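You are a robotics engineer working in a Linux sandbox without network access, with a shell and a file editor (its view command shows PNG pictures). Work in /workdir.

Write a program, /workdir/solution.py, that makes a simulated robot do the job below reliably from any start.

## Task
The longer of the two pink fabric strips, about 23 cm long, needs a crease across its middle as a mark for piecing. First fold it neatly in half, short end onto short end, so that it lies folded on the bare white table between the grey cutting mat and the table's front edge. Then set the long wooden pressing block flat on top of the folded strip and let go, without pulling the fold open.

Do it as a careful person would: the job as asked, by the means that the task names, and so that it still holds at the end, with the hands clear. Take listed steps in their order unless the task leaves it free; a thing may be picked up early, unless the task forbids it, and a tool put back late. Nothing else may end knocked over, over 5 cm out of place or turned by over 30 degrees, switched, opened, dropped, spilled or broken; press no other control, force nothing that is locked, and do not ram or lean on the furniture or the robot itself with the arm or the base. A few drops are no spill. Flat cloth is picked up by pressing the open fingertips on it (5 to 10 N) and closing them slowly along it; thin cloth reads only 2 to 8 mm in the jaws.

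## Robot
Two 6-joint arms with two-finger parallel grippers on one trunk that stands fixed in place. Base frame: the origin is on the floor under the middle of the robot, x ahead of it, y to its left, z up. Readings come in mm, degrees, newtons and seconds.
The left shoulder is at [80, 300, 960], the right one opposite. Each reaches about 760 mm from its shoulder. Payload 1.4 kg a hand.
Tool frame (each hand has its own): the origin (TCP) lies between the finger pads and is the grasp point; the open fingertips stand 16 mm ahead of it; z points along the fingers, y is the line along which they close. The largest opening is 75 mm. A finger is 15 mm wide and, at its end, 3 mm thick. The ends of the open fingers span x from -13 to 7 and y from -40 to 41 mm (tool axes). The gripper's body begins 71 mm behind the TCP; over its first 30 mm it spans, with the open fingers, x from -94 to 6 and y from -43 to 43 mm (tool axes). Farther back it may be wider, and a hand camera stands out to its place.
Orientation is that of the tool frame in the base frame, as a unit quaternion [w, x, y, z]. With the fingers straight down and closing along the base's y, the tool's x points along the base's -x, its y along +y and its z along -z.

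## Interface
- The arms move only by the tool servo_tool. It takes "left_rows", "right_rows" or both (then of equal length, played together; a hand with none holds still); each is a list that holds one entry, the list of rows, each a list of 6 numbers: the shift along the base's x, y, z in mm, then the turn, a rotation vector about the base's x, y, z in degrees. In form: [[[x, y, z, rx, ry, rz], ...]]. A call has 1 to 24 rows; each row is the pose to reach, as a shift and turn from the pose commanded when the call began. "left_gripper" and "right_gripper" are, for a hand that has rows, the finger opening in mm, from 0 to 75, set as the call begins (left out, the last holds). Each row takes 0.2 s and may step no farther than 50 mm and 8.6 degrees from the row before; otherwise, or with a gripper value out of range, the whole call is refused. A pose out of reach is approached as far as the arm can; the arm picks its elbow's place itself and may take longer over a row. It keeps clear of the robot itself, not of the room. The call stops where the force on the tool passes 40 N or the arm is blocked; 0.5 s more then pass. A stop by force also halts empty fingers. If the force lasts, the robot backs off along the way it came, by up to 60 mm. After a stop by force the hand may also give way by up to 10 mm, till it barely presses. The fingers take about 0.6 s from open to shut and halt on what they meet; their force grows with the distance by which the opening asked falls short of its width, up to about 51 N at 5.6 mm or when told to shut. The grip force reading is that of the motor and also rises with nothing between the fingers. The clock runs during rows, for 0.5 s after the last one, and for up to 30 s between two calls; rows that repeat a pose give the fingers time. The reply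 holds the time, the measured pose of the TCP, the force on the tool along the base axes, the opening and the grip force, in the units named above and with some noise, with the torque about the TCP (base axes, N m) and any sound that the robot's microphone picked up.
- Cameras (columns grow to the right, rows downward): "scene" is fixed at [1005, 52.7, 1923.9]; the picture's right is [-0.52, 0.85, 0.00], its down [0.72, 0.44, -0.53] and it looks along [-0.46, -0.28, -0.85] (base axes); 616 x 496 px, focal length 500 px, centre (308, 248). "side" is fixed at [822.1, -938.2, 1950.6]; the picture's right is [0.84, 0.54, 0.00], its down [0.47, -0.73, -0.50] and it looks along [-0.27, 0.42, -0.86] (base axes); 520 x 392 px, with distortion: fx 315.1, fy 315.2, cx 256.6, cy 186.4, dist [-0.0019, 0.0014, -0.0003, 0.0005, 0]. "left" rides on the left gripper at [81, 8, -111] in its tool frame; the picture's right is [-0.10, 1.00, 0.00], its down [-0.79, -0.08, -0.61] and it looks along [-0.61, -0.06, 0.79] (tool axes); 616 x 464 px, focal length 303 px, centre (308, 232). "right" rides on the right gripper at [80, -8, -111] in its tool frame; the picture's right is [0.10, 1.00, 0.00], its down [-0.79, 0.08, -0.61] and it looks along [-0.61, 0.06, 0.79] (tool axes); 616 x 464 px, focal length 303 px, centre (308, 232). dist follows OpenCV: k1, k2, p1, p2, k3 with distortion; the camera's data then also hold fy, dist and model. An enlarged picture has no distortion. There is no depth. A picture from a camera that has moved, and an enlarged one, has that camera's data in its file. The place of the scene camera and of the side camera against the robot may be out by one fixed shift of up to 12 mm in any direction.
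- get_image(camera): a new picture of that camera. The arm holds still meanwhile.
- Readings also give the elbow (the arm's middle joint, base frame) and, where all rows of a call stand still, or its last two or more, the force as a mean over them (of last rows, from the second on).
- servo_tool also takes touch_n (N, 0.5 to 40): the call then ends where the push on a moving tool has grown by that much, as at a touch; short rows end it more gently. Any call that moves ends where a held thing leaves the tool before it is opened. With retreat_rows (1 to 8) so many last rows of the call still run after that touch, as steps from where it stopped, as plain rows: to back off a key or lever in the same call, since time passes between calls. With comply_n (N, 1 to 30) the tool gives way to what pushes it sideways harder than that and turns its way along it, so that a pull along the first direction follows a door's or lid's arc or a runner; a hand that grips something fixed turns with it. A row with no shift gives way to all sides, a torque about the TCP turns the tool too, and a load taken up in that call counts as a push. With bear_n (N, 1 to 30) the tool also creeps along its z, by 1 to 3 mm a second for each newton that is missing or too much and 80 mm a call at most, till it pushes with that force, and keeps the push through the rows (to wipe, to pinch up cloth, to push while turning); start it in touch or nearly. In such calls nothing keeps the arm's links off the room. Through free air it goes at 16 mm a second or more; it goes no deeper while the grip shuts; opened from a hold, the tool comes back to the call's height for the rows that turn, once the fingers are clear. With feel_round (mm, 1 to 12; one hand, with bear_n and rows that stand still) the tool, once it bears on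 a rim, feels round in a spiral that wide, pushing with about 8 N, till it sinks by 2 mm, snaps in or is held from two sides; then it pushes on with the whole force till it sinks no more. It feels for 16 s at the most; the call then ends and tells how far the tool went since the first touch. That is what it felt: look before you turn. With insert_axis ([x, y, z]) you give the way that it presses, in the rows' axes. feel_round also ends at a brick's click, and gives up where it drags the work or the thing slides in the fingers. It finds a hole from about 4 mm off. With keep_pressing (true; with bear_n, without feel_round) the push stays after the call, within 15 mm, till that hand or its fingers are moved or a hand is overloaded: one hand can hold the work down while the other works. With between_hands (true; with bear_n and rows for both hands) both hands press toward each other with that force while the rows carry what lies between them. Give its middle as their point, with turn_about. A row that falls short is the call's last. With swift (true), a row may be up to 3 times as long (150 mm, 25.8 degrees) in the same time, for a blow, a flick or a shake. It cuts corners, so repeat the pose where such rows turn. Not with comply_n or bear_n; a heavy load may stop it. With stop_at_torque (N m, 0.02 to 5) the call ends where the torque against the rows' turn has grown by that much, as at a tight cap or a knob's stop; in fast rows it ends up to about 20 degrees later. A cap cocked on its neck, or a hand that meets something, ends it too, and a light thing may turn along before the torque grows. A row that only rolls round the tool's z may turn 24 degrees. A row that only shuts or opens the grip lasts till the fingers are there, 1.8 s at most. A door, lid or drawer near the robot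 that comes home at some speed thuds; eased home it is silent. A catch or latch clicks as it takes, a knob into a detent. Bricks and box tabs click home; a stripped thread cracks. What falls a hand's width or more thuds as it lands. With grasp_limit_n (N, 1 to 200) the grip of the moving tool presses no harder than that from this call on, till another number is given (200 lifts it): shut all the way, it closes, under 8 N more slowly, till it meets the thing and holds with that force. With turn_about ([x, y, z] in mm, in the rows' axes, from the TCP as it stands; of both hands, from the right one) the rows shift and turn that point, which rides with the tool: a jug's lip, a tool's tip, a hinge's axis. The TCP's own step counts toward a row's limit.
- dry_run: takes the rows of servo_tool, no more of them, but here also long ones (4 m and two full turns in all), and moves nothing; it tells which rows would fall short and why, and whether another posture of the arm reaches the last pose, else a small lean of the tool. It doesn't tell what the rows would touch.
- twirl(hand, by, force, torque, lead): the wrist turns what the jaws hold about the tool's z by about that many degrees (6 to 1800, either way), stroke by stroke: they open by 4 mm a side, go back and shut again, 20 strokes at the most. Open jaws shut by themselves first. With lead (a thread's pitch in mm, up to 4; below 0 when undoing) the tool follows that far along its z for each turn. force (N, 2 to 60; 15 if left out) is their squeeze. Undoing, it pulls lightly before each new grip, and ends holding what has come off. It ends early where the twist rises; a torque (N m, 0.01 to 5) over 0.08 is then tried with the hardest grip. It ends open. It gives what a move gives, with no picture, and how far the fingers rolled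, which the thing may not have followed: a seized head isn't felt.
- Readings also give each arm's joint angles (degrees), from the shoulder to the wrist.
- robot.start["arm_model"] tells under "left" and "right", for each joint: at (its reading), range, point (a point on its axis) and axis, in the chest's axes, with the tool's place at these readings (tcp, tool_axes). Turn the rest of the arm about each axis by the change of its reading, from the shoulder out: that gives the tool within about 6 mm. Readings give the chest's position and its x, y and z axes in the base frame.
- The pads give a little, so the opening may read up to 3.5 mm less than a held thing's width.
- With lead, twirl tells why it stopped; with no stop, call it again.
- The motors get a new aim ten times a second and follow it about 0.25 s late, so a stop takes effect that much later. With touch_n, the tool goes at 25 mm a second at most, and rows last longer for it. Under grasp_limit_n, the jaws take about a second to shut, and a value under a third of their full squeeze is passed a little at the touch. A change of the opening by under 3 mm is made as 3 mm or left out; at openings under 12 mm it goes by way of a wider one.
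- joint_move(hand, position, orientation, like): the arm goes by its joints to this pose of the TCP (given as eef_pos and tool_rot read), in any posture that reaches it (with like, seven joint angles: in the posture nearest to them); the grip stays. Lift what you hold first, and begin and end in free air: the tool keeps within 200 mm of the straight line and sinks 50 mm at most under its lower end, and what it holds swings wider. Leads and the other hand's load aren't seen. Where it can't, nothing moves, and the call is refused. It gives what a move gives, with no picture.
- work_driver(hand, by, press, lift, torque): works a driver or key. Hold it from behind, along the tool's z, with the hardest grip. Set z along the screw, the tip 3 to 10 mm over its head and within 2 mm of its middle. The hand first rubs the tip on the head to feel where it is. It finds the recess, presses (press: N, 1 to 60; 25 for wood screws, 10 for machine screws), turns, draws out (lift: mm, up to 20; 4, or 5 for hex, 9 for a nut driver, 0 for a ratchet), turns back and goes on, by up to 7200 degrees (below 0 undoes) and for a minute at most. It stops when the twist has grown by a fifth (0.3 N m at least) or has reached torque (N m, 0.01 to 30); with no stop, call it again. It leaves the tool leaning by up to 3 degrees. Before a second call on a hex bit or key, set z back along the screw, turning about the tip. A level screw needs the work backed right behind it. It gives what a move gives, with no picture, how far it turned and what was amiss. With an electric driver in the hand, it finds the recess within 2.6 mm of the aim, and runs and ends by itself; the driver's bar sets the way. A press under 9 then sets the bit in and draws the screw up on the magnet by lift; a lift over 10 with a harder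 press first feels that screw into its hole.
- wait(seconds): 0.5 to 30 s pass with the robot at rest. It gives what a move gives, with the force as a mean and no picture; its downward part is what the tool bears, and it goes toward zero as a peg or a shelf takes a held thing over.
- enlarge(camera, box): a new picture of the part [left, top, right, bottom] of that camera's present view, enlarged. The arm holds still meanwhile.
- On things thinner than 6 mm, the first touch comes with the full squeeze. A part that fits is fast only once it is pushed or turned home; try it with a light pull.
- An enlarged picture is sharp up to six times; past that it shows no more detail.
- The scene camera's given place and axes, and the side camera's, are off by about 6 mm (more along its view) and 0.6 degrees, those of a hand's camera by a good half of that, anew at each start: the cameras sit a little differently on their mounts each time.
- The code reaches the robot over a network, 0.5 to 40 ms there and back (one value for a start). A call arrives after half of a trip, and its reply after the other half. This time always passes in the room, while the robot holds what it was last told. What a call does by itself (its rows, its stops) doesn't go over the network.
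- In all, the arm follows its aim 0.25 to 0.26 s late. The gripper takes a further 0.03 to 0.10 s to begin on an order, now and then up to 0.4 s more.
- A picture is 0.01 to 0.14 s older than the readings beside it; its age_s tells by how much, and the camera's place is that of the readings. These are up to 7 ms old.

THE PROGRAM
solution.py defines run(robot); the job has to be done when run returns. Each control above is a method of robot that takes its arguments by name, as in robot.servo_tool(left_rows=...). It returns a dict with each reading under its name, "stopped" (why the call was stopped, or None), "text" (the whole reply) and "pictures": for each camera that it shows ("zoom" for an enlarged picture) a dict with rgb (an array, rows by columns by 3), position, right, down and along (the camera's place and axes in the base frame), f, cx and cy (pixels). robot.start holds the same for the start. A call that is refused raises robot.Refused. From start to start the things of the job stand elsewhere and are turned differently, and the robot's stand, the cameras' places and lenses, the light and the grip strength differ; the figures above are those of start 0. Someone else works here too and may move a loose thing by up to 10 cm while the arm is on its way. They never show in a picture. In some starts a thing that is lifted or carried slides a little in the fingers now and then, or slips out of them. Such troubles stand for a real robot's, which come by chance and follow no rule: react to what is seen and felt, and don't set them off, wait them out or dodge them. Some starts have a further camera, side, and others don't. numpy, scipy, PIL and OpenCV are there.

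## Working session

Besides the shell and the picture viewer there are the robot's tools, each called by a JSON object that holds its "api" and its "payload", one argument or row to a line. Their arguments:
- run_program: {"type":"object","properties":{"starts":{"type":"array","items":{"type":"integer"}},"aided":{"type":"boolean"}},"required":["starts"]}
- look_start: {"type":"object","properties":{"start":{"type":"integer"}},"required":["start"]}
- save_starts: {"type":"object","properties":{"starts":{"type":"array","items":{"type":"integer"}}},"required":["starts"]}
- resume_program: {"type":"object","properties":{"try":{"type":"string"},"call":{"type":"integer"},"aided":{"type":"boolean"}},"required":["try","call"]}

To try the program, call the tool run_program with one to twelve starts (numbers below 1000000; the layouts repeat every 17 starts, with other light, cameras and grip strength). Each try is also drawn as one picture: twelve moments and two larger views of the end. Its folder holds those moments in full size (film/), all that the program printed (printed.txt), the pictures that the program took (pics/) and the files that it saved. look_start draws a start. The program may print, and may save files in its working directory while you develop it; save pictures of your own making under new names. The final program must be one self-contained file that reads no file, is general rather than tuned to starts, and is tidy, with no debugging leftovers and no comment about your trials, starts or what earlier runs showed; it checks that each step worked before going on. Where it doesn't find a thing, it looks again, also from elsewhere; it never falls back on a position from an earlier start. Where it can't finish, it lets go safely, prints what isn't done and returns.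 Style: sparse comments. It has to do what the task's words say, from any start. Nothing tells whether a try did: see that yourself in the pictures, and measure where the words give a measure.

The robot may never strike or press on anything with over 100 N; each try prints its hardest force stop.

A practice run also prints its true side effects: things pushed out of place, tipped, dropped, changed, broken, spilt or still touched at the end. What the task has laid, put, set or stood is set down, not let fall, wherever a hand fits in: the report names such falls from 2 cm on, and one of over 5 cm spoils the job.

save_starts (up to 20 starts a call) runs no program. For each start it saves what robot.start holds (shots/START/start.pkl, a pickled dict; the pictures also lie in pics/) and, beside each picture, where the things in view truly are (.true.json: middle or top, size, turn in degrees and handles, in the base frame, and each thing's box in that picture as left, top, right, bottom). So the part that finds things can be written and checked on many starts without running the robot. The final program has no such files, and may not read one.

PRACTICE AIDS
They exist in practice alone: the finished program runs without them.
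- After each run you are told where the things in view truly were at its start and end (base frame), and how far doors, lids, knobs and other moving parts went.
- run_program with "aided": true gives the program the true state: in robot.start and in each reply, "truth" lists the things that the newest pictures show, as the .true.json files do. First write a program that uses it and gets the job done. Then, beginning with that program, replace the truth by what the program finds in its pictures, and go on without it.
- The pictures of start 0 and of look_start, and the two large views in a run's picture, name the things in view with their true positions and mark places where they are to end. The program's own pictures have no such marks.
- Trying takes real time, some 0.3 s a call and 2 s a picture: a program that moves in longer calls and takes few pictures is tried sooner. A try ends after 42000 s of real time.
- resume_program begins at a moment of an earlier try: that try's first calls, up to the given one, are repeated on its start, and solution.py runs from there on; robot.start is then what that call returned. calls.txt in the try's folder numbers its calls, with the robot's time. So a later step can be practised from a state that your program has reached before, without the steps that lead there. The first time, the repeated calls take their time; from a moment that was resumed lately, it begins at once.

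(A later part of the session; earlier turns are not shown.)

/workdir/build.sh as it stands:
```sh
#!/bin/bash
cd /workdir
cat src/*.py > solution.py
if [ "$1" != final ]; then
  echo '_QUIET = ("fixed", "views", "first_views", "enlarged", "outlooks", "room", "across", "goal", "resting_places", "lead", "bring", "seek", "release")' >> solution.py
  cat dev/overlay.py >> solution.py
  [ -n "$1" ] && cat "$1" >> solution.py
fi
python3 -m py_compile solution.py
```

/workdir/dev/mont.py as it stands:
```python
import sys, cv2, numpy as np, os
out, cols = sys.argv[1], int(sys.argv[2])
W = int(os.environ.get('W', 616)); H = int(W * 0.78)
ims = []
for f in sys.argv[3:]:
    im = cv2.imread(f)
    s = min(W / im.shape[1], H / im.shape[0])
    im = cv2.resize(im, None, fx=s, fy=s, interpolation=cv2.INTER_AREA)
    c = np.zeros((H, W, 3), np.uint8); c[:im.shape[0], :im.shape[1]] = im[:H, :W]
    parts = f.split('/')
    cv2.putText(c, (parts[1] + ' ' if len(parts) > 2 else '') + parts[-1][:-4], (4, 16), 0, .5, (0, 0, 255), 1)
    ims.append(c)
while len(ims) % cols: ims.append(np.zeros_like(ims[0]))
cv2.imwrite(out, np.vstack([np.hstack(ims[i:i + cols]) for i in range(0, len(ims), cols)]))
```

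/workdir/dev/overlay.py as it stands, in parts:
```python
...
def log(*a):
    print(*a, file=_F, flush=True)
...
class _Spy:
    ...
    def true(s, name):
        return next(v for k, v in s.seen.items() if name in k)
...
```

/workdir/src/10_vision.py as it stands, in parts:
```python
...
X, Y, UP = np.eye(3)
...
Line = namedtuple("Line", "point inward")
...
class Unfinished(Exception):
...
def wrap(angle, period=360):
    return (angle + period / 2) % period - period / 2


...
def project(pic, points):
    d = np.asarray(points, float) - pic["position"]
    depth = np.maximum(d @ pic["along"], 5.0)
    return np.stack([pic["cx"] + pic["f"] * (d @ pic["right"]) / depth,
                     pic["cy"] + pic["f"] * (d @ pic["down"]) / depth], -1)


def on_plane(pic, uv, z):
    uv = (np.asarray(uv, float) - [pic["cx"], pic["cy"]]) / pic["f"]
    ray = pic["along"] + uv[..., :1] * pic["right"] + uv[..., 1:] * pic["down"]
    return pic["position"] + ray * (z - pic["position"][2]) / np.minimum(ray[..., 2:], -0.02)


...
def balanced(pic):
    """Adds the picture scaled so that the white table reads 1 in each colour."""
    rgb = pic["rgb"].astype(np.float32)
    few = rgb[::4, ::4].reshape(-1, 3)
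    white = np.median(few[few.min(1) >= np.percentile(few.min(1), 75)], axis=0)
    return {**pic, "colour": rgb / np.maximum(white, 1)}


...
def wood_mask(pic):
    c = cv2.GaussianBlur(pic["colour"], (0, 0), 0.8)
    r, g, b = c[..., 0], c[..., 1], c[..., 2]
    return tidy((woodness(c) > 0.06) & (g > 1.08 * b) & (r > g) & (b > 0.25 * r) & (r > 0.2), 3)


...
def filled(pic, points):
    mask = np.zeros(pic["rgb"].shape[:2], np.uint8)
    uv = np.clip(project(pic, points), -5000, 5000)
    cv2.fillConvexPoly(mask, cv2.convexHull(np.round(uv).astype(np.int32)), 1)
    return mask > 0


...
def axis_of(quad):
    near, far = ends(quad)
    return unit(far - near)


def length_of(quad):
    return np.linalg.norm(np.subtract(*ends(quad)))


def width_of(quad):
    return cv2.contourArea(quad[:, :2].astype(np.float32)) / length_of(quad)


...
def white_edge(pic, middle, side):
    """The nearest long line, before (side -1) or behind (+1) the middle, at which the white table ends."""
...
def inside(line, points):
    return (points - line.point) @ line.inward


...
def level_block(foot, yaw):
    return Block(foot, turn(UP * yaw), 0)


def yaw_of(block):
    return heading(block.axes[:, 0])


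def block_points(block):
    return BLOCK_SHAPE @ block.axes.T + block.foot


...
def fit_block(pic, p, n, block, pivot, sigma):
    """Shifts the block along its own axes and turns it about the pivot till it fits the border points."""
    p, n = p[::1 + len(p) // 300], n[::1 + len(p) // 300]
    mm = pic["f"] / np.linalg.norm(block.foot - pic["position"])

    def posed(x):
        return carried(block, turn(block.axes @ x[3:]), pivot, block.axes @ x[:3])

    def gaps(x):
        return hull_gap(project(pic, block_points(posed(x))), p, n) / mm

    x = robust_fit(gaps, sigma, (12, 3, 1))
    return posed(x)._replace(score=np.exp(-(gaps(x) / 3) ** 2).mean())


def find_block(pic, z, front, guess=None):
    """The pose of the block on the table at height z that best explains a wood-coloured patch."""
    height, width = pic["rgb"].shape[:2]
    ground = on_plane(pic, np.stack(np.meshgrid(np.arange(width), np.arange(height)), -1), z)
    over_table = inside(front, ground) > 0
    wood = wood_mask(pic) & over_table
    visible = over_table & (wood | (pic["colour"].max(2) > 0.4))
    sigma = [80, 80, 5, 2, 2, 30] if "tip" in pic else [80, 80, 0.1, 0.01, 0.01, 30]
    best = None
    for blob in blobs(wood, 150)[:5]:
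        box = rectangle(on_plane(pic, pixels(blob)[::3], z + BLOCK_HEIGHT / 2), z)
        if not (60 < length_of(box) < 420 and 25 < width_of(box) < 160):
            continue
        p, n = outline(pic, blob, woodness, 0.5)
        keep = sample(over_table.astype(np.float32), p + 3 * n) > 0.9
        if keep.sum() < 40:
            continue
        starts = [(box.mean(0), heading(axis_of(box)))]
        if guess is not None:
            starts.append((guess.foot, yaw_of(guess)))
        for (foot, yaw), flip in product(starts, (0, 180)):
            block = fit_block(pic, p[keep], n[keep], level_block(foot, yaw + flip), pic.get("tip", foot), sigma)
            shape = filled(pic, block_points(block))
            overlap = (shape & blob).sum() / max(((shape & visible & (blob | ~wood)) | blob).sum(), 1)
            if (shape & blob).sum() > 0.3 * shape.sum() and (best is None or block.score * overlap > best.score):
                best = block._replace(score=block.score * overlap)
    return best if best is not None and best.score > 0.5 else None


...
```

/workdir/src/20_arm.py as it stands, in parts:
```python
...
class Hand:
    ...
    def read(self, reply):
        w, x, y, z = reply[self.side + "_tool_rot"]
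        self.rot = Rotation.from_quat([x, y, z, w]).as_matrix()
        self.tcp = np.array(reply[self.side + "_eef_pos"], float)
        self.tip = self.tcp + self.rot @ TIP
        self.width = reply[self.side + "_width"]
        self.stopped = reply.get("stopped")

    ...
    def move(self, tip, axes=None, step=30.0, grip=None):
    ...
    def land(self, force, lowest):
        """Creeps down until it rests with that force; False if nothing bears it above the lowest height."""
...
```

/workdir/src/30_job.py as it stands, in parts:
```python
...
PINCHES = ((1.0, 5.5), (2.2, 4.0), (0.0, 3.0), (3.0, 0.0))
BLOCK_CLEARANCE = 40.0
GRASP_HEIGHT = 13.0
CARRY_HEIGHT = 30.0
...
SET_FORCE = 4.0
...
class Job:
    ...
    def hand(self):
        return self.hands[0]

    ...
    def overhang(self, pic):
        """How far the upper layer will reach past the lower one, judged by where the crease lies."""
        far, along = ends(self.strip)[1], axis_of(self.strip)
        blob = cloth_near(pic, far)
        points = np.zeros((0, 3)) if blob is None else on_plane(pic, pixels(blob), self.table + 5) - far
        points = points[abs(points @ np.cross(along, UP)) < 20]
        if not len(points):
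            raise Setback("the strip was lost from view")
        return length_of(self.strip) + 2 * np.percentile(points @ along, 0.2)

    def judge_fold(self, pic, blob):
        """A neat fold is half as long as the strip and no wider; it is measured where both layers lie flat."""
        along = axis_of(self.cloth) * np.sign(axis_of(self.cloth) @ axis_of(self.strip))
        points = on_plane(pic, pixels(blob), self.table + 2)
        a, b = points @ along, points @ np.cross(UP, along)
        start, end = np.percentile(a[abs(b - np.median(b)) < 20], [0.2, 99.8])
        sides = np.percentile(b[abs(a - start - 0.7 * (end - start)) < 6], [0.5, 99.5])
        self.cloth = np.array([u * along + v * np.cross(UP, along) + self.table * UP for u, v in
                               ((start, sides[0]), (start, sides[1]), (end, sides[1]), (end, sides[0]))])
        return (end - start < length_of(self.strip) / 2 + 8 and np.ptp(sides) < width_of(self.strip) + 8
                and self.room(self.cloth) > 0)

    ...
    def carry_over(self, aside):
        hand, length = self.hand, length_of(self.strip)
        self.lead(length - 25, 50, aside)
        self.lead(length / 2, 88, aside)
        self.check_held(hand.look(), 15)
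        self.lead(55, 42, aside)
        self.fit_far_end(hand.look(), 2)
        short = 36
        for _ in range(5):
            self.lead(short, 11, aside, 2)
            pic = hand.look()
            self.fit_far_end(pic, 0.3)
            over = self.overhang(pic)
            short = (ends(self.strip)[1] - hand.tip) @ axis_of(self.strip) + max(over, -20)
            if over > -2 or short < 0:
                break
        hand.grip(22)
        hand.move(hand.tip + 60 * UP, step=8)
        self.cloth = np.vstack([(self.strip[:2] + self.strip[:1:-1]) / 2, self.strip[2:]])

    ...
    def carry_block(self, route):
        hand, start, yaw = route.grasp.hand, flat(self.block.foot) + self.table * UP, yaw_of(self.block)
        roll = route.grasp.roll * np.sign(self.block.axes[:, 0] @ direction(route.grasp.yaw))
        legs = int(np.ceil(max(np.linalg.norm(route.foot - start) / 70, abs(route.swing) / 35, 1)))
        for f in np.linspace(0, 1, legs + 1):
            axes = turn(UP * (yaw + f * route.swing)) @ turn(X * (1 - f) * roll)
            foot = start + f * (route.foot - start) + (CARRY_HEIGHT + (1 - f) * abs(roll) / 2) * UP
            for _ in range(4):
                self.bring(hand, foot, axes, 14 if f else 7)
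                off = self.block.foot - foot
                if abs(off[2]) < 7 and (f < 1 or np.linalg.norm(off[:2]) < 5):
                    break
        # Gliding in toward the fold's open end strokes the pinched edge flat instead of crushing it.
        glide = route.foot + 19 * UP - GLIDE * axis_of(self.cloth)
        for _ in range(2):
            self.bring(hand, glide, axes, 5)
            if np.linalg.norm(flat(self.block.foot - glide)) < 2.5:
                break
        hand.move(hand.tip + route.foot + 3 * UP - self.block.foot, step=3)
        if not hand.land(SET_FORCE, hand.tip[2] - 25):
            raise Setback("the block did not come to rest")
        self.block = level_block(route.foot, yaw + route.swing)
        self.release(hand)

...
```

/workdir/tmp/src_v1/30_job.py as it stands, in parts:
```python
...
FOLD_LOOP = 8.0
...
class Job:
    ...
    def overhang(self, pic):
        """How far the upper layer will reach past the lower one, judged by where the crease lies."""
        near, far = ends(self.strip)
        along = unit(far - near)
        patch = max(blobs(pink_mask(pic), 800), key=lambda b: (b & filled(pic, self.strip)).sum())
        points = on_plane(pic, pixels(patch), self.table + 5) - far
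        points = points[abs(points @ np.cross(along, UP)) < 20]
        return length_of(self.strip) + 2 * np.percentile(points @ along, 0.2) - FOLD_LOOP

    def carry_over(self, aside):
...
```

```bash
cd /workdir && python3 dev/summ.py 017; for s in 221 222 224 227 228; do echo == $s; grep -E "TRUE long|overhang|judge|g=22|held_block|b=4" runs/017_start$s/log.txt | tail -18 | grep -v "held_block" | cut -c1-120; done
```

```text
017_start221 L0  corners 14,6 w 63/63 01-23 along -10 side -1 top 881 | blk z901 tilt 0 along -0 side -2 | J:T L=3.5 W=0.8 pinch1 take1
017_start222 L1  corners 11,7 w 63/63 01-23 along -8 side -4 top 881 | blk z901 tilt 0 along -7 side -5 | J:T L=2.6 W=2.0 pinch1 take1
017_start223 L2  corners 15,9 w 61/62 01-23 along +6 side -10 top 892 | blk z900 tilt 0 along -23 side -78 | J:T L=1.9 W=1.4 pinch1 take0 REACH1
017_start224 L3  corners 17,7 w 43/62 01-23 along -8 side -3 top 881 | blk z901 tilt 0 along +5 side -1 | J:T L=1.1 W=1.6 pinch1 take1 REACH2
017_start225 L4  corners 12,6 w 64/63 01-23 along -8 side -3 top 881 | blk z901 tilt 0 along +0 side +2 | J:T L=2.7 W=1.4 pinch1 take1
017_start226 L5  corners 11,6 w 63/63 01-23 along -8 side -2 top 881 | blk z901 tilt 0 along -5 side +1 | J:T L=3.2 W=1.6 pinch1 take1
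017_start227 L6  corners 9,1 w 64/63 01-23 along -5 side -0 top 881 | blk z901 tilt 0 along -1 side +3 | J:T L=2.3 W=1.5 pinch1 take1
017_start228 L7  corners 14,6 w 63/63 01-23 along -10 side -2 top 881 | blk z901 tilt 0 along -4 side -2 | J:T L=2.5 W=1.3 pinch1 take1 REACH1
017_start229 L8  corners 13,6 w 63/62 01-23 along -9 side -2 top 881 | blk z901 tilt 0 along -5 side -1 | J:T L=3.0 W=0.9 pinch1 take1
== 221
    TRUE long pink ([[404, -235, 890], [463, -221, 889], [460, -211, 880], [398, -219, 880]], 891)
> judge_fold -> True mid=[ 446.4 -270.3  881.3] yaw=103.5 L=3.5 W=0.8
    TRUE long pink ([[402, -232, 881], [463, -217, 881], [460, -211, 880], [398, -219, 880]], 882)
  #64 t=60.1 r n=6 d=[0. 0. 0. 0. 0. 0.] g=None b=4.0 tcp=[444.7, -273.5, 908.7] F=[5.83, -1.03, 2.65] w=59.8/51.1  
    TRUE long pink ([[402, -232, 880], [463, -216, 881], [460, -211, 880], [398, -219, 880]], 881)
  #65 t=61.8 r n=6 d=[0. 0. 0. 0. 0. 0.] g=None b=4.0 tcp=[444.4, -273.5, 908.9] F=[6.92, -1.25, 3.57] w=59.8/50.9  
    TRUE long pink ([[402, -232, 880], [463, -216, 881], [460, -211, 880], [398, -219, 880]], 882)
    TRUE long pink ([[402, -232, 881], [463, -216, 881], [460, -211, 880], [398, -219, 880]], 881)
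== 222
    TRUE long pink ([[431, -254, 898], [488, -250, 894], [483, -207, 880], [420, -207, 880]], 899)
> overhang -> 0.15 
  #26 t=28.2 r n=5 d=[0. 0. 0. 0. 0. 0.] g=22.0 b=None tcp=[456.9, -240.9, 907.9] F=[-1.67, -0.83, 0.9] w=21.6/0.0  
    TRUE long pink ([[428, -239, 908], [489, -234, 907], [483, -207, 880], [420, -207, 880]], 908)
    TRUE long pink ([[426, -219, 889], [487, -214, 890], [483, -207, 880], [420, -207, 880]], 892)
> judge_fold -> True mid=[ 460.  -264.9  879.1] yaw=96.0 L=2.6 W=2.0
    TRUE long pink ([[425, -217, 884], [487, -212, 886], [483, -207, 880], [420, -207, 880]], 886)
  #51 t=56.7 r n=6 d=[0. 0. 0. 0. 0. 0.] g=None b=4.0 tcp=[459.6, -267.6, 902.2] F=[3.69, 0.03, 1.76] w=60.0/51.8  
    TRUE long pink ([[425, -217, 881], [488, -212, 882], [483, -207, 880], [420, -207, 880]], 882)
  #52 t=58.5 r n=6 d=[0. 0. 0. 0. 0. 0.] g=None b=4.0 tcp=[459.6, -267.5, 901.8] F=[4.56, -0.12, 3.71] w=60.0/52.0  
    TRUE long pink ([[425, -217, 880], [488, -212, 881], [483, -207, 880], [420, -207, 880]], 882)
    TRUE long pink ([[425, -217, 881], [488, -212, 881], [483, -207, 880], [420, -207, 880]], 881)
== 224
    TRUE long pink ([[424, -240, 890], [485, -232, 892], [482, -226, 880], [420, -229, 880]], 892)
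> judge_fold -> True mid=[ 460.9 -283.1  878.4] yaw=99.7 L=1.1 W=1.6
  #84 t=78.6 r n=6 d=[0. 0. 0. 0. 0. 0.] g=None b=4.0 tcp=[460.4, -278.9, 913.8] F=[2.46, 0.31, 1.04] w=59.1/54.1  
    TRUE long pink ([[434, -237, 881], [478, -231, 883], [482, -227, 880], [420, -228, 880]], 884)
  #85 t=80.3 r n=6 d=[0. 0. 0. 0. 0. 0.] g=None b=4.0 tcp=[460.4, -278.5, 913.4] F=[4.74, 1.54, 3.7] w=59.1/54.6  
    TRUE long pink ([[435, -237, 881], [478, -232, 881], [483, -227, 880], [421, -228, 880]], 881)
== 227
    TRUE long pink ([[414, -255, 897], [463, -238, 896], [458, -210, 880], [396, -219, 880]], 897)
    TRUE long pink ([[414, -253, 897], [463, -235, 896], [458, -210, 880], [396, -219, 880]], 897)
> overhang -> -0.82 
  #34 t=30.6 r n=5 d=[0. 0. 0. 0. 0. 0.] g=22.0 b=None tcp=[430.9, -229.0, 905.7] F=[3.83, -0.07, 0.07] w=22.2/0.1  
    TRUE long pink ([[401, -230, 891], [460, -215, 889], [458, -210, 880], [396, -219, 880]], 892)
> judge_fold -> True mid=[ 444.7 -267.   881.7] yaw=105.1 L=2.3 W=1.5
    TRUE long pink ([[399, -228, 881], [459, -212, 884], [458, -211, 880], [396, -220, 880]], 885)
  #61 t=58.6 r n=6 d=[0. 0. 0. 0. 0. 0.] g=None b=4.0 tcp=[447.3, -278.0, 907.3] F=[4.52, 0.05, 2.11] w=59.3/54.1  
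    TRUE long pink ([[399, -228, 881], [459, -212, 882], [458, -211, 880], [396, -220, 880]], 882)
  #62 t=60.4 r n=6 d=[0. 0. 0. 0. 0. 0.] g=None b=4.0 tcp=[447.4, -278.1, 906.9] F=[4.41, -0.05, 3.43] w=59.3/54.0  
    TRUE long pink ([[398, -229, 881], [459, -211, 881], [458, -211, 880], [396, -220, 880]], 881)
== 228
    TRUE long pink ([[414, -268, 898], [469, -252, 896], [457, -211, 880], [396, -220, 880]], 898)
> overhang -> 0.57 
  #26 t=26.2 r n=5 d=[0. 0. 0. 0. 0. 0.] g=22.0 b=None tcp=[435.7, -249.7, 907.5] F=[-0.64, -0.86, 0.69] w=22.3/0.1  
    TRUE long pink ([[408, -252, 907], [466, -235, 905], [457, -211, 880], [396, -219, 880]], 907)
    TRUE long pink ([[403, -235, 890], [462, -220, 888], [457, -211, 880], [396, -219, 880]], 891)
> judge_fold -> True mid=[ 442.1 -270.7  879.7] yaw=104.2 L=2.5 W=1.3
    TRUE long pink ([[401, -232, 881], [461, -216, 882], [457, -211, 880], [396, -219, 880]], 884)
  #57 t=56.9 r n=6 d=[0. 0. 0. 0. 0. 0.] g=None b=4.0 tcp=[445.6, -281.8, 905.1] F=[5.17, -1.34, 1.82] w=59.3/52.2  
    TRUE long pink ([[401, -232, 880], [462, -216, 881], [458, -211, 880], [396, -219, 880]], 881)
  #58 t=58.6 r n=6 d=[0. 0. 0. 0. 0. 0.] g=None b=4.0 tcp=[445.8, -281.8, 904.9] F=[5.71, -1.54, 3.65] w=59.3/52.1  
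    TRUE long pink ([[401, -232, 881], [462, -216, 881], [458, -211, 880], [396, -219, 880]], 881)
```

```bash
cd /workdir && tail -62 runs/017_start224/log.txt | head -48 | cut -c1-170; tail -12 runs/017_start223/log.txt | cut -c1-200; grep -E "find_block|white_edge" runs/017_start223/log.txt
```

```text
    TRUE wooden pr ([507, -28, 918], -88, 2)
  #66 get_image right
> held_block -> Block([503.7, -27.1, 896.7] yaw -87.4 tilt [-0.7 -0.6] s 0.94) 
  #67 t=63.3 r n=7 d=[-14.5 -49.6  11.7  -0.6  -1.5 -34.4] g=None b=None tcp=[484.7, -84.5, 943.3] F=[5.9, 1.8, -3.8] w=59.4/55.8  
    TRUE wooden pr ([470, -80, 914], -121, 5)
  #68 get_image right
> held_block -> Block([489.0, -74.9, 912.2] yaw -121.0 tilt [ 0.9 -0.7] s 0.83) 
  #69 t=65.3 r n=7 d=[ -6.2 -50.1  -3.9   0.1  -0.5 -35.4] g=None b=None tcp=[478.7, -133.7, 944.4] F=[3.5, 1.3, -1.3] w=59.4/55.4  
    TRUE wooden pr ([484, -126, 939], -156, 1)
  #70 get_image right
> held_block -> Block([488.0, -129.4, 913.8] yaw -156.0 tilt [ 2.1 -0.3] s 0.92) 
  #71 t=67.3 r n=7 d=[-10.5 -45.7  -5.5   1.   -0.5 -35. ] g=None b=None tcp=[470.7, -175.5, 941.5] F=[6.0, 2.2, -2.0] w=59.1/53.9  
    TRUE wooden pr ([473, -172, 932], 170, 3)
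  #72 get_image right
> held_block -> Block([476.4, -177.5, 907.9] yaw 169.7 tilt [ 1.8 -2.6] s 0.94) 
  #73 t=69.3 r n=7 d=[ -6.2 -50.7   0.   -0.8  -3.5 -35.2] g=None b=None tcp=[463.9, -225.6, 948.2] F=[-2.7, -1.6, -4.7] w=59.1/53.7  
    TRUE wooden pr ([466, -226, 938], 135, 1)
  #74 get_image right
> held_block -> Block([469.1, -231.9, 915.1] yaw 134.7 tilt [0.5 1. ] s 0.94) 
  #75 t=71.3 r n=7 d=[ -3.8 -49.7  -6.7  -0.   -0.2 -34.8] g=None b=None tcp=[465.6, -272.1, 944.4] F=[4.0, 1.0, -0.9] w=59.1/54.6  
    TRUE wooden pr ([466, -275, 932], 99, 2)
  #76 get_image right
> held_block -> Block([466.8, -280.7, 911.7] yaw 99.3 tilt [-0.3  0.9] s 0.92) 
  #77 t=72.1 r n=1 d=[-5.7 -2.9 -3.2  0.8  0.5  0.6] g=None b=None tcp=[460.2, -276.1, 933.9] F=[8.9, 4.1, -1.8] w=59.1/54.1  
    TRUE wooden pr ([460, -279, 921], 99, 1)
  #78 get_image right
> held_block -> Block([460.3, -284.7, 901.2] yaw 99.8 tilt [1.1 0.7] s 0.92) 
  #79 t=72.9 r n=1 d=[ 0.1  1.1  7.3  0.9 -1.   0.1] g=None b=None tcp=[460.2, -275.3, 941.3] F=[0.9, 0.7, -5.9] w=59.1/53.7  
    TRUE wooden pr ([460, -278, 929], 99, 2)
  #80 get_image right
> held_block -> Block([461.0, -283.5, 908.3] yaw 99.7 tilt [-0. -0.] s 0.92) 
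  #81 t=74.5 r n=5 d=[  2.9 -17.4 -10.9   0.1   0.    0.3] g=None b=None tcp=[462.2, -292.5, 932.5] F=[5.3, 2.1, -2.0] w=59.1/53.8  
    TRUE wooden pr ([463, -295, 920], 100, 2)
  #82 get_image right
> held_block -> Block([463.2, -300.6, 899.5] yaw 100.0 tilt [-0.2 -0.2] s 0.93) 
  #83 t=76.8 r n=9 d=[ -2.3  17.5 -18.1   0.    0.    0. ] g=None b=None tcp=[461.1, -278.6, 923.5] F=[-0.6, -0.7, -2.0] w=59.1/53.9  
    TRUE wooden pr ([462, -283, 912], 100, 3)
  #84 t=78.6 r n=6 d=[0. 0. 0. 0. 0. 0.] g=None b=4.0 tcp=[460.4, -278.9, 913.8] F=[2.46, 0.31, 1.04] w=59.1/54.1  
    TRUE long pink ([[434, -237, 881], [478, -231, 883], [482, -227, 880], [420, -228, 880]], 884)
    TRUE wooden pr ([461, -283, 902], 100, 3)
  #85 t=80.3 r n=6 d=[0. 0. 0. 0. 0. 0.] g=None b=4.0 tcp=[460.4, -278.5, 913.4] F=[4.74, 1.54, 3.7] w=59.1/54.6  
  #86 t=82.9 r n=5 d=[0. 0. 0. 0. 0. 0.] g=75.0 b=None tcp=[459.6, -278.7, 914.0] F=[-0.14, -0.03, -0.16] w=75.0/0.0  
    TRUE long pink ([[435, -237, 881], [478, -232, 881], [483, -227, 880], [421, -228, 880]], 881)
    TRUE wooden pr ([462, -283, 901], 100, 0)
  #87 t=85.2 r n=9 d=[-9.3 38.5 52.2 -0.2 -0.   0. ] g=None b=None tcp=[452.2, -240.6, 965.6] F=[-2.7, -2.3, -0.6] w=75.0/0.0  
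> carry_block -> None 
  #88 t=86.8 r n=5 d=[-0.5 15.1  8.4 24.   8.2 -0.1] g=75.0 b=None tcp=[452.2, -223.8, 973.6] F=[-6.2, -0.4, -2.8] w=75.0/0.1  
  #89 get_image right
> step -> False 
> plan -> ((right, -15.63, 10, 0, 0), [458.3, -268.2, 878.1], -68.22) 
  #29 t=30.9 r n=7 d=[-103.7  176.1    2.7   -3.5   -1.2  -22.1] g=75.0 b=None tcp=[337.1, -93.9, 977.8] F=[-1.7, -2.7, -1.3] w=74.6/0.1  
  #30 get_image right
> find_block -> Block([757.0, 217.5, 876.6] yaw -163.7 tilt [-2.7 -4.8] s 0.61) 
> see_block -> [368.5, 325.5, 36.6] Block([763.4, 216.0, 909.2] yaw -163.8 tilt [-0. -0.] s 0.61) skew=[-2.1 -9.3 -1.2]
> view_block -> 493.04 
! plan: Unfinished('the block lies out of reach')
> let_go -> None 
  #31 t=37.0 r n=13 d=[-101.1 -369.5   56.7   14.4   15.    14.2] g=75.0 b=None tcp=[256.1, -385.2, 1018.3] F=[-0.6, 1.1, -1.2] w=74.6/0.1 REACH 
cwd /workdir/runs/017_start223
cpu 4.8
> white_edge -> ([300.6, -316.2, 872.7], [1.0, 0.0, 0.0]) 
> white_edge -> ([302.6, -316.2, 872.7], [1.0, 0.0, 0.0]) 
> white_edge -> ([566.6, -317.9, 872.7], [-1.0, 0.0, -0.0]) 
> white_edge -> ([566.6, -316.2, 872.7], [-1.0, -0.0, -0.0]) 
> find_block -> Block([395.0, -109.5, 872.7] yaw -15.6 tilt [-0.  0.] s 0.91) 
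> find_block -> Block([395.4, -114.7, 872.6] yaw -14.6 tilt [-0.  0.] s 0.82) 
> find_block -> Block([757.0, 217.5, 876.6] yaw -163.7 tilt [-2.7 -4.8] s 0.61) 
```

```bash
cd /workdir && cat > dev/over.py <<'E'
import sys,glob,re,ast,numpy as np
for pat in sys.argv[1:]:
  for r in sorted(glob.glob(f'/workdir/runs/{pat}_*'),key=lambda r:int(r.split('start')[-1])):
    L=open(r+'/log.txt').read().splitlines()
    out=r.split('/')[-1]+' '
    for i,l in enumerate(L):
        if l.startswith('> overhang'):
            m=re.search(r'ends=(\(.*\)) skew.*tip=\[(.*)\]',L[i-1]); e=np.array(ast.literal_eval(m[1])); t=np.array(m[2].split(),float)
            a=e[1]-e[0]; a/=np.linalg.norm(a)
            out+=f"(s{(e[1]-t)@a:.0f} h{t[2]-e[1][2]:.0f} o{float(l.split()[3]):.1f}) "
        if l.startswith('> judge_fold'):
            c=[x for x in L[:i] if 'TRUE long' in x]
            if c:
                q,top=ast.literal_eval(c[-1].split('pink ')[1]); q=np.array(q,float)
                out+=f"| rel {(q[:2].mean(0)-q[2:].mean(0))@a:+.0f} z{q[:2,2].mean()-880:.0f}/{top-880} "+re.search(r'L=\S+',l)[0]
    c=[x for x in L if 'TRUE long' in x]
    if c:
        q,top=ast.literal_eval(c[-1].split('pink ')[1]); q=np.array(q,float)
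        out+=f" | end {(q[:2].mean(0)-q[2:].mean(0))@a:+.0f} w{np.linalg.norm(q[0]-q[1]):.0f}"
    print(out)
E
python3 dev/over.py 013 014 015 016 017
```

```text
013_start205 (s30 h12 o-12.9) (s17 h11 o-6.5) (s11 h11 o-0.1) | rel +2 z10/14 L=-1.9 | end +5 w53
013_start210 (s31 h12 o-10.7) (s21 h10 o-6.3) (s14 h12 o0.7) | rel -1 z10/14 L=-2.9 | end +4 w42
013_start212 (s29 h12 o-12.2) (s17 h10 o-4.6) (s12 h11 o0.8) | rel +1 z10/14 L=-3.6 | end +6 w43
013_start213 (s28 h12 o-6.2) (s23 h10 o-6.6) (s17 h9 o0.6) | rel -3 z10/13 L=-3.5 | end +3 w63
014_start210 (s31 h12 o-10.7) (s21 h10 o-6.3) (s14 h12 o0.7) | rel -1 z10/14 L=-2.9 | end +8 w63
015_start212 (s29 h12 o-12.2) (s17 h10 o-4.6) (s12 h11 o0.8) | rel +1 z10/14 L=-3.6 | end +7 w62
016_start205 (s30 h12 o-12.9) (s17 h11 o-6.5) (s11 h11 o-0.1) | rel +2 z10/14 L=-1.9 | end +6 w62
017_start221 (s34 h13 o-2.9) (s33 h10 o-2.8) (s31 h10 o-2.7) (s27 h10 o-1.9) | rel -14 z10/11 L=3.5 | end -10 w63
017_start222 (s35 h13 o0.1) | rel -10 z10/12 L=2.6 | end -8 w63
017_start223 (s34 h12 o0.0) | rel -12 z10/12 L=1.9 | end -12 w61
017_start224 (s35 h14 o-2.4) (s32 h10 o-2.9) (s31 h10 o-2.9) (s27 h8 o-3.7) (s23 h12 o0.2) | rel -9 z11/12 L=1.1 | end -8 w43
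017_start225 (s37 h13 o-3.6) (s34 h9 o-4.3) (s28 h9 o-3.5) (s27 h10 o-3.0) (s24 h11 o-1.0) | rel -12 z12/13 L=2.7 | end -8 w64
017_start226 (s36 h12 o-3.5) (s36 h11 o-3.0) (s31 h11 o-3.3) (s29 h11 o-3.8) (s25 h11 o-1.5) | rel -10 z10/11 L=3.2 | end -8 w63
017_start227 (s36 h13 o-4.7) (s32 h10 o-4.0) (s29 h10 o-4.4) (s23 h10 o-2.5) (s20 h8 o-0.8) | rel -9 z10/12 L=2.3 | end -5 w64
017_start228 (s35 h12 o0.6) | rel -14 z9/11 L=2.5 | end -10 w63
017_start229 (s34 h12 o-1.1) | rel -12 z9/11 L=3.0 | end -9 w63
```

```bash
cd /workdir && ls runs/017_start223/pics | tail -4; W=616 python3 dev/mont.py tmp/a.png 2 runs/017_start223/pics/000_scene.png $(ls runs/017_start223/pics/*_right.png | tail -1)
```

```text
032_right.json
032_right.png
035_right.json
035_right.png
```

View /workdir/tmp/a.png

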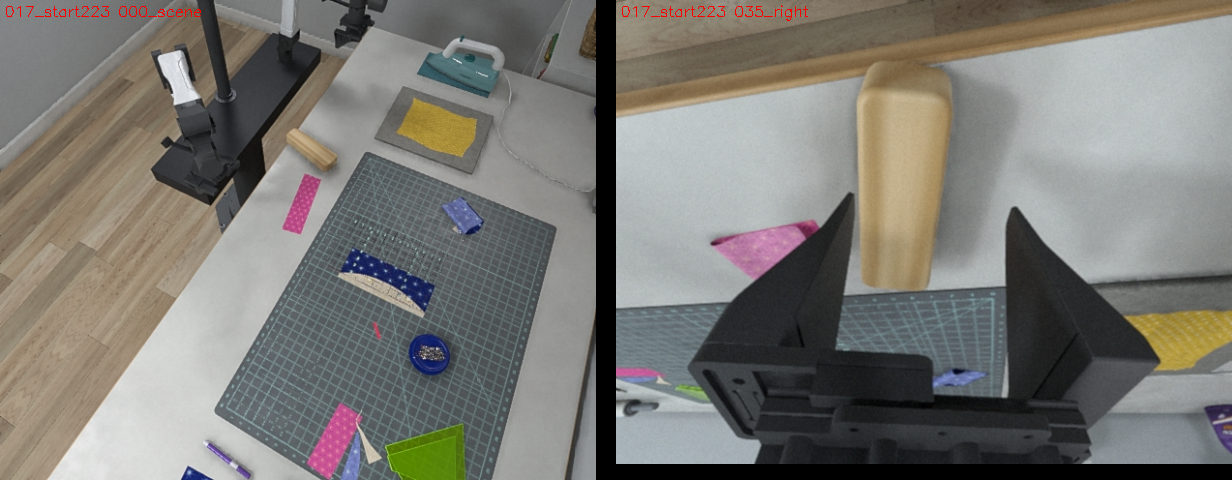

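```bash
cd /workdir && cat > tmp/t10.py <<'E'
import pickle,numpy as np,cv2,glob,sys
exec(open('src/10_vision.py').read())
P=pickle.load(open('runs/017_start223/pics.pkl','rb'))
pic=balanced(P[-1][1]); z=878.1
front=Line(np.array([302.6,-316,z]),X)
h,w=pic['rgb'].shape[:2]
ground=on_plane(pic,np.stack(np.meshgrid(np.arange(w),np.arange(h)),-1),z)
over=inside(front,ground)>0
wood=wood_mask(pic)
im=pic['rgb'].copy(); im[~over]//=2; im[wood&over]=(0,255,0)
cv2.imwrite('tmp/a.png',im[...,::-1])
c=pic['colour']
for n,(u,v) in dict(block=(300,180),side=(335,150),end=(300,80),yellow=(570,340),trim=(100,90)).items():
    x=c[v-3:v+4,u-3:u+4].reshape(-1,3).mean(0); print(n,x.round(2),(x[2]/x[0]).round(2),(x[2]/x[1]).round(2))
# colour of block in fixed cameras
import json
R=[];Yl=[]
for n in list(range(20))+list(range(100,140)):
    s=pickle.load(open(f'shots/{n}/start.pkl','rb'))
    for cam in ('scene','side'):
        if cam not in s['pictures']: continue
        p=balanced(s['pictures'][cam])
        T=json.load(open(glob.glob(f'shots/{n}/pics/*{cam}.true.json')[0]))
        T=T if isinstance(T,list) else T.get('things',T)
        for o in T:
            if 'clapper' in o['name']:
                u,v=project(p,np.array(o['centre'])+[0,0,20]).astype(int); x=np.median(p['colour'][v-2:v+3,u-2:u+3].reshape(-1,3),0); R.append(x[2]/x[0])
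        u,v=project(p,np.array([760,215,890.])).astype(int); x=np.median(p['colour'][v-4:v+5,u-4:u+5].reshape(-1,3),0); Yl.append(x[2]/x[0])
print(np.percentile(R,[0,5,50,95,100]).round(2),np.percentile(Yl,[0,5,50,80,95,100]).round(2))
E
python3 tmp/t10.py
```

```text
block [1.04 0.9  0.7 ] 0.67 0.77
side [0.62 0.6  0.58] 0.94 0.97
end [0.74 0.61 0.45] 0.6 0.73
yellow [0.97 0.82 0.37] 0.38 0.45
trim [0.75 0.6  0.42] 0.55 0.7
[0.62 0.66 0.7  0.81 0.99] [nan nan nan nan nan nan]
numpy/_core/fromnumeric.py:3860: RuntimeWarning: Mean of empty slice.
  return _methods._mean(a, axis=axis, dtype=dtype,
numpy/_core/_methods.py:136: RuntimeWarning: invalid value encountered in divide
  ret = um.true_divide(
```

View /workdir/tmp/a.png

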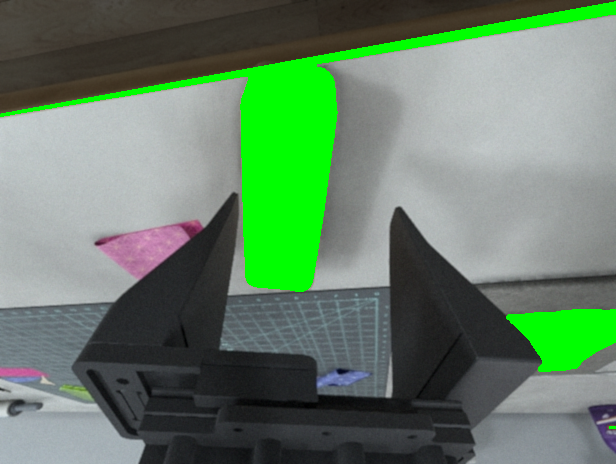

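```bash
cd /workdir && grep -n "plan\|see_block\|take_block" runs/017_start224/log.txt | cut -c1-170; sed -n '/> take_block -> None/,/#67/p' runs/017_start224/log.txt | cut -c1-160; python3 - <<'E'
def edit(p,pairs):
    s=open(p).read()
    for a,b in pairs:
        assert s.count(a)==1,(a,s.count(a))
        s=s.replace(a,b)
    open(p,'w').write(s)
edit('src/10_vision.py',[
("(b > 0.25 * r)","(b > 0.46 * r)"),
("""    over_table = inside(front, ground) > 0
    wood = wood_mask(pic) & over_table
""","""    # The floor and the table's trim are wood-coloured too; slivers of them are opened away.
    over_table = inside(front, ground) > 5
    sliver = cv2.getStructuringElement(cv2.MORPH_ELLIPSE, (int(14 * pic["f"] / (pic["position"][2] - z)) | 1,) * 2)
    wood = cv2.morphologyEx((wood_mask(pic) & over_table).astype(np.uint8), cv2.MORPH_OPEN, sliver) > 0
"""),
("""        if not (60 < length_of(box) < 420 and 25 < width_of(box) < 160):
            continue
""","""        if not (60 < length_of(box) < 420 and 25 < width_of(box) < 160):
            continue
        if guess is not None and np.linalg.norm(box.mean(0) - guess.foot) > 200:
            continue
"""),
])
edit('src/30_job.py',[
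("BLOCK_CLEARANCE = 40.0\n","FOLD_LOOP = 5.0\nBLOCK_CLEARANCE = 40.0\n"),
("np.percentile(points @ along, 0.2)\n","np.percentile(points @ along, 0.2) - FOLD_LOOP\n"),
("short = 36\n","short = 27\n"),
("length_of(self.strip) / 2 + 8 and","length_of(self.strip) / 2 + 7 and"),
("""        hand.move(hand.tip + route.foot + 3 * UP - self.block.foot, step=3)
        if not hand.land(SET_FORCE, hand.tip[2] - 25):
""","""        low = hand.tip + route.foot + 3 * UP - self.block.foot
        for _ in range(3):
            hand.move(low, step=3)
            if hand.tip[2] < low[2] + 3:
                break
            low = hand.tip + (hand.tip[2] - low[2]) * (axis_of(self.cloth) - UP)
        if not hand.land(SET_FORCE, low[2] - 20):
"""),
])
E
cat > tmp/t11.py <<'E'
# offline check of find_block on all fixed pictures and logged hand pictures
import pickle,numpy as np,cv2,glob,sys,json,re,ast
exec(open('src/10_vision.py').read())
front=Line(np.array([301.,-316,880]),X)
res={'scene':[],'side':[]}
for n in list(range(20))+list(range(100,140)):
    s=pickle.load(open(f'shots/{n}/start.pkl','rb'))
    for cam in res:
        if cam not in s['pictures']: continue
        p=balanced(s['pictures'][cam])
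        T=json.load(open(glob.glob(f'shots/{n}/pics/*{cam}.true.json')[0]))
        T=T if isinstance(T,list) else T.get('things',T)
        o=next((o for o in T if 'clapper' in o['name']),None)
        q=next((o for o in T if 'long pink' in o['name']),None)
        fr=white_edge(p,np.array([470,-318,880.]),-1)
        b=find_block(p,880,fr)
        if b is None or o is None: print(n,cam,'none' if b is None else 'notruth'); continue
        res[cam].append([np.linalg.norm(b.foot[:2]-o['centre'][:2]),abs(wrap(yaw_of(b)-o['yaw'])),b.score])
for c in res: print(c,len(res[c]),np.percentile(res[c],[0,5,50,95,100],axis=0).T.round(2).tolist())
out=[]
for r in sorted(glob.glob('runs/01[37]_*')):
    L=open(r+'/log.txt').read().splitlines(); P={p[0]:p for p in pickle.load(open(r+'/pics.pkl','rb'))}
    true=None
    for i,l in enumerate(L):
        if 'TRUE wooden' in l: true=ast.literal_eval(l.split('pr ')[1])
        m=re.match(r'  #(\d+) get_image (right|left)',l)
        nxt=[x for x in L[i+1:i+4] if x.startswith('>')]
        if m and nxt and 'find_block' in nxt[0]:
            for x in L[i+1:i+3]:
                if 'TRUE wooden' in x: true=ast.literal_eval(x.split('pr ')[1])
            pic=balanced(P[int(m[1])][1]); g=level_block(np.array(true[0][:2]+[880.])+[5,5,0],true[1]+3)
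            b=find_block(pic,880,front,g)
            if b is None: print(r,m[1],'none'); continue
            out.append([np.linalg.norm(b.foot[:2]-true[0][:2]),abs(wrap(yaw_of(b)-true[1])),b.score])
            if b.score<0.85 or out[-1][0]>15: print(r,m[1],np.round(out[-1],2))
print('hand',len(out),np.percentile(out,[0,5,50,95,100],axis=0).T.round(2).tolist())
E
python3 tmp/t11.py
```

```text
104:> plan -> ((right, 94.49, 10, 0, 0), [460.9, -283.1, 878.4], 5.17) 
108:> see_block -> [-5.2, -5.9, 0.1] Block([420.8, -86.2, 875.9] yaw -85.3 tilt [-0.  0.] s 0.97) skew=[-0.2 -2.7 -0.5]
110:> plan -> ((right, 94.66, 10, 0, 0), [460.9, -283.1, 878.4], 5.00) 
116:> see_block -> [85.0, 57.3, 1.9] Block([505.8, -28.8, 877.8] yaw -87.3 tilt [ 0. -0.] s 0.98) skew=[ 0.6 -2.8 -0.5]
117:! take_block: Setback('the block was moved')
121:> plan -> ((right, 92.68, 42, 0, 0), [460.9, -283.1, 878.4], -173.02) 
125:> see_block -> [-0.4, 2.4, -0.5] Block([505.4, -26.5, 877.3] yaw -87.6 tilt [0. 0.] s 0.99) skew=[ 0.2 -2.2 -0.5]
127:> plan -> ((right, 92.43, 34, 0, 0), [460.9, -283.1, 878.4], -172.77) 
132:> see_block -> [-1.0, 0.3, 0.6] Block([504.5, -26.2, 877.9] yaw -87.3 tilt [-0.  0.] s 0.99) skew=[ 0.1 -2.4 -0.5]
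136:> see_block -> [-0.4, -0.1, 0.5] Block([504.1, -26.3, 878.5] yaw -87.3 tilt [ 0. -0.] s 0.99) skew=[ 0.1 -2.4 -0.5]
140:> take_block -> None 
204:> see_block -> [1.3, -5.4, -1.7] Block([462.2, -288.5, 876.7] yaw 100.1 tilt [0. 0.] s 0.97) skew=[ 0.7 -2.4 -0.5]
> take_block -> None 
  #59 t=58.0 r n=5 d=[ 0.1  0.  29.9 -0.   0.2 -0. ] g=None b=None tcp=[502.0, -43.0, 919.7] F=[-9.2, -3.1, -4.8] w=59.4/55.8  
    TRUE wooden pr ([499, -34, 909], -88, 3)
  #60 get_image right
> held_block -> Block([499.2, -31.8, 888.8] yaw -87.6 tilt [-1.8 -1. ] s 0.95) 
  #61 t=59.4 r n=4 d=[ 5.5  5.  19.4  1.1 -1.7  0.3] g=None b=None tcp=[510.5, -38.9, 947.2] F=[-4.5, -2.5, -1.9] w=59.4/55.2  
    TRUE wooden pr ([512, -28, 939], -88, 1)
  #62 get_image right
> held_block -> Block([509.6, -27.1, 916.8] yaw -87.7 tilt [2. 0.] s 0.95) 
  #63 t=60.4 r n=2 d=[-2.9  0.9 -8.5 -0.1  2.   0.4] g=None b=None tcp=[505.5, -41.2, 927.9] F=[3.3, 0.6, -2.9] w=59.4/56.1 REACH 
    TRUE wooden pr ([508, -30, 920], -88, 2)
  #64 get_image right
    TRUE wooden pr ([507, -30, 920], -88, 2)
> held_block -> Block([502.8, -30.2, 896.8] yaw -87.6 tilt [-1.  -1.3] s 0.94) 
  #65 t=61.4 r n=2 d=[ 2.3  3.3 11.3  1.4 -0.9  0.3] g=None b=None tcp=[506.1, -38.6, 927.3] F=[2.9, 0.9, -3.9] w=59.4/56.2  
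    TRUE wooden pr ([507, -28, 918], -88, 2)
  #66 get_image right
> held_block -> Block([503.7, -27.1, 896.7] yaw -87.4 tilt [-0.7 -0.6] s 0.94) 
  #67 t=63.3 r n=7 d=[-14.5 -49.6  11.7  -0.6  -1.5 -34.4] g=None b=None tcp=[484.7, -84.5, 943.3] F=[5.9, 1.8, -3.8] w=59.4/55.8  Traceback (most recent call last):
  File "/workdir/tmp/t11.py", line 16, in <module>
    b=find_block(p,880,fr)
  File "<string>", line 325, in find_block
  File "<string>", line 271, in inside
AttributeError: 'NoneType' object has no attribute 'point'
```

```bash
cd /workdir && sed -i 's/        b=find_block(p,880,fr)/        if fr is None: print(n,cam,"no edge"); fr=front\n        b=find_block(p,880,fr)/' tmp/t11.py && python3 tmp/t11.py
```

```text
131 scene no edge
scene 60 [[1.25, 3.69, 11.61, 27.08, 30.29], [0.0, 0.04, 0.76, 1.57, 176.73], [0.5, 0.56, 0.75, 0.89, 0.94]]
side 60 [[1.14, 1.74, 6.7, 15.4, 28.38], [0.02, 0.08, 0.71, 1.55, 2.11], [0.58, 0.62, 0.74, 0.83, 0.88]]
hand 52 [[0.14, 1.1, 5.43, 11.89, 14.75], [0.01, 0.06, 0.33, 0.8, 1.0], [0.97, 0.97, 0.98, 0.99, 0.99]]
```

```bash
cd /workdir && cat > tmp/t12.py <<'E'
import pickle,numpy as np,cv2,glob,sys,json,re,ast
src=open('src/10_vision.py').read()
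S={n:pickle.load(open(f'shots/{n}/start.pkl','rb')) for n in list(range(20))+list(range(100,140))}
exec(src)
front=Line(np.array([301.,-316,880]),X)
D=[]
for n,s in S.items():
    for cam in ('scene','side'):
        p=balanced(s['pictures'][cam]); D.append((n,cam,p,white_edge(p,np.array([470,-318,880.]),-1) or front))
for name,v in dict(new=src,thr25=src.replace('0.46 * r','0.25 * r'),noopen=src.replace('int(14 *','int(1 *'),nomargin=src.replace('ground) > 5','ground) > 0')).items():
    exec(v)
    sc={(n,cam):(lambda b:b.score if b else 0)(find_block(p,880,fr)) for n,cam,p,fr in D}
    for c in ('scene','side'): print(name,c,np.percentile([v for k,v in sc.items() if k[1]==c],[0,5,25,50,95]).round(2),sorted([(round(float(v),2),k[0]) for k,v in sc.items() if k[1]==c])[:4])
E
python3 tmp/t12.py; W=616 python3 dev/mont.py tmp/a.png 2 shots/131/pics/*scene.png shots/131/pics/*side.png
```

```text
new scene [0.5  0.56 0.64 0.75 0.89] [(0.5, 105), (0.52, 138), (0.55, 108), (0.57, 117)]
new side [0.58 0.62 0.69 0.74 0.83] [(0.58, 106), (0.59, 134), (0.62, 15), (0.62, 133)]
thr25 scene [0.5  0.56 0.64 0.75 0.89] [(0.5, 105), (0.52, 138), (0.55, 108), (0.57, 117)]
thr25 side [0.58 0.62 0.69 0.74 0.83] [(0.58, 106), (0.59, 134), (0.62, 15), (0.62, 133)]
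noopen scene [0.5  0.57 0.65 0.75 0.89] [(0.5, 105), (0.51, 138), (0.55, 108), (0.57, 117)]
noopen side [0.58 0.62 0.7  0.75 0.83] [(0.58, 106), (0.6, 134), (0.62, 15), (0.62, 133)]
nomargin scene [0.5  0.55 0.63 0.75 0.88] [(0.5, 105), (0.51, 138), (0.54, 117), (0.55, 108)]
nomargin side [0.58 0.62 0.69 0.74 0.83] [(0.58, 106), (0.59, 134), (0.62, 15), (0.62, 133)]
```

View /workdir/tmp/a.png

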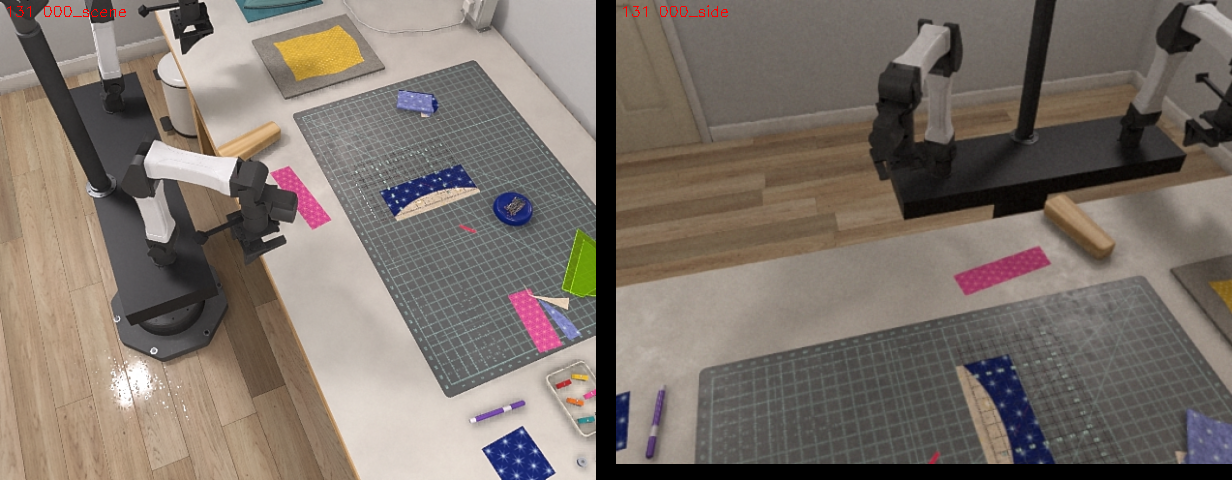

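```bash
cd /workdir && cat > dev/ed.py <<'E'
def edit(p,pairs):
    p='/workdir/src/'+p
    s=open(p).read()
    for a,b in pairs:
        assert s.count(a)==1,(a,s.count(a))
        s=s.replace(a,b)
    open(p,'w').write(s)
E
PYTHONPATH=dev python3 - <<'E'
from ed import edit
edit('10_vision.py',[("np.exp(-(gaps(x) / 3) ** 2).mean())","np.exp(-(gaps(x) / (2.3 + 1 / scale)) ** 2).mean())"),
("""    mm = pic["f"] / np.linalg.norm(block.foot - pic["position"])""","""    scale = pic["f"] / np.linalg.norm(block.foot - pic["position"])"""),
("block_points(posed(x))), p, n) / mm","block_points(posed(x))), p, n) / scale")])
E
cat > tmp/t12.py <<'E'
import pickle,numpy as np,cv2,glob,sys,json,re,ast
src=open('src/10_vision.py').read()
S={n:pickle.load(open(f'shots/{n}/start.pkl','rb')) for n in list(range(20))+list(range(100,140))}
exec(src.replace('best.score > 0.5','best.score > 0.1'))
front=Line(np.array([301.,-316,880]),X)
sc={};fp={}
for n,s in S.items():
    for cam in ('scene','side'):
        p=balanced(s['pictures'][cam]); fr=white_edge(p,np.array([470,-318,880.]),-1) or front
        b=find_block(p,880,fr); sc[n,cam]=b.score
        m=ndimage.binary_dilation(filled(p,block_points(b)),iterations=5); p['colour'][m]=1
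        b=find_block(p,880,fr); fp[n,cam]=(b.score,b.foot.round()) if b else (0,0)
for c in ('scene','side'):
    print(c,np.percentile([v for k,v in sc.items() if k[1]==c],[0,5,25,50,95]).round(2))
    print(sorted([(round(float(v[0]),2),k[0],str(v[1])) for k,v in fp.items() if k[1]==c])[-5:])
E
python3 tmp/t12.py; ./build.sh
```

```text
scene [0.56 0.7  0.76 0.84 0.93]
[(0.0, 136, '0'), (0.0, 137, '0'), (0.0, 138, '0'), (0.0, 139, '0'), (0.51, 4, '[184. 208. 880.]')]
side [0.67 0.73 0.81 0.84 0.89]
[(0.0, 138, '0'), (0.0, 139, '0'), (0.13, 103, '[789. 252. 880.]'), (0.65, 0, '[1168.  957.  880.]'), (0.68, 105, '[ 185. -205.  880.]')]
```

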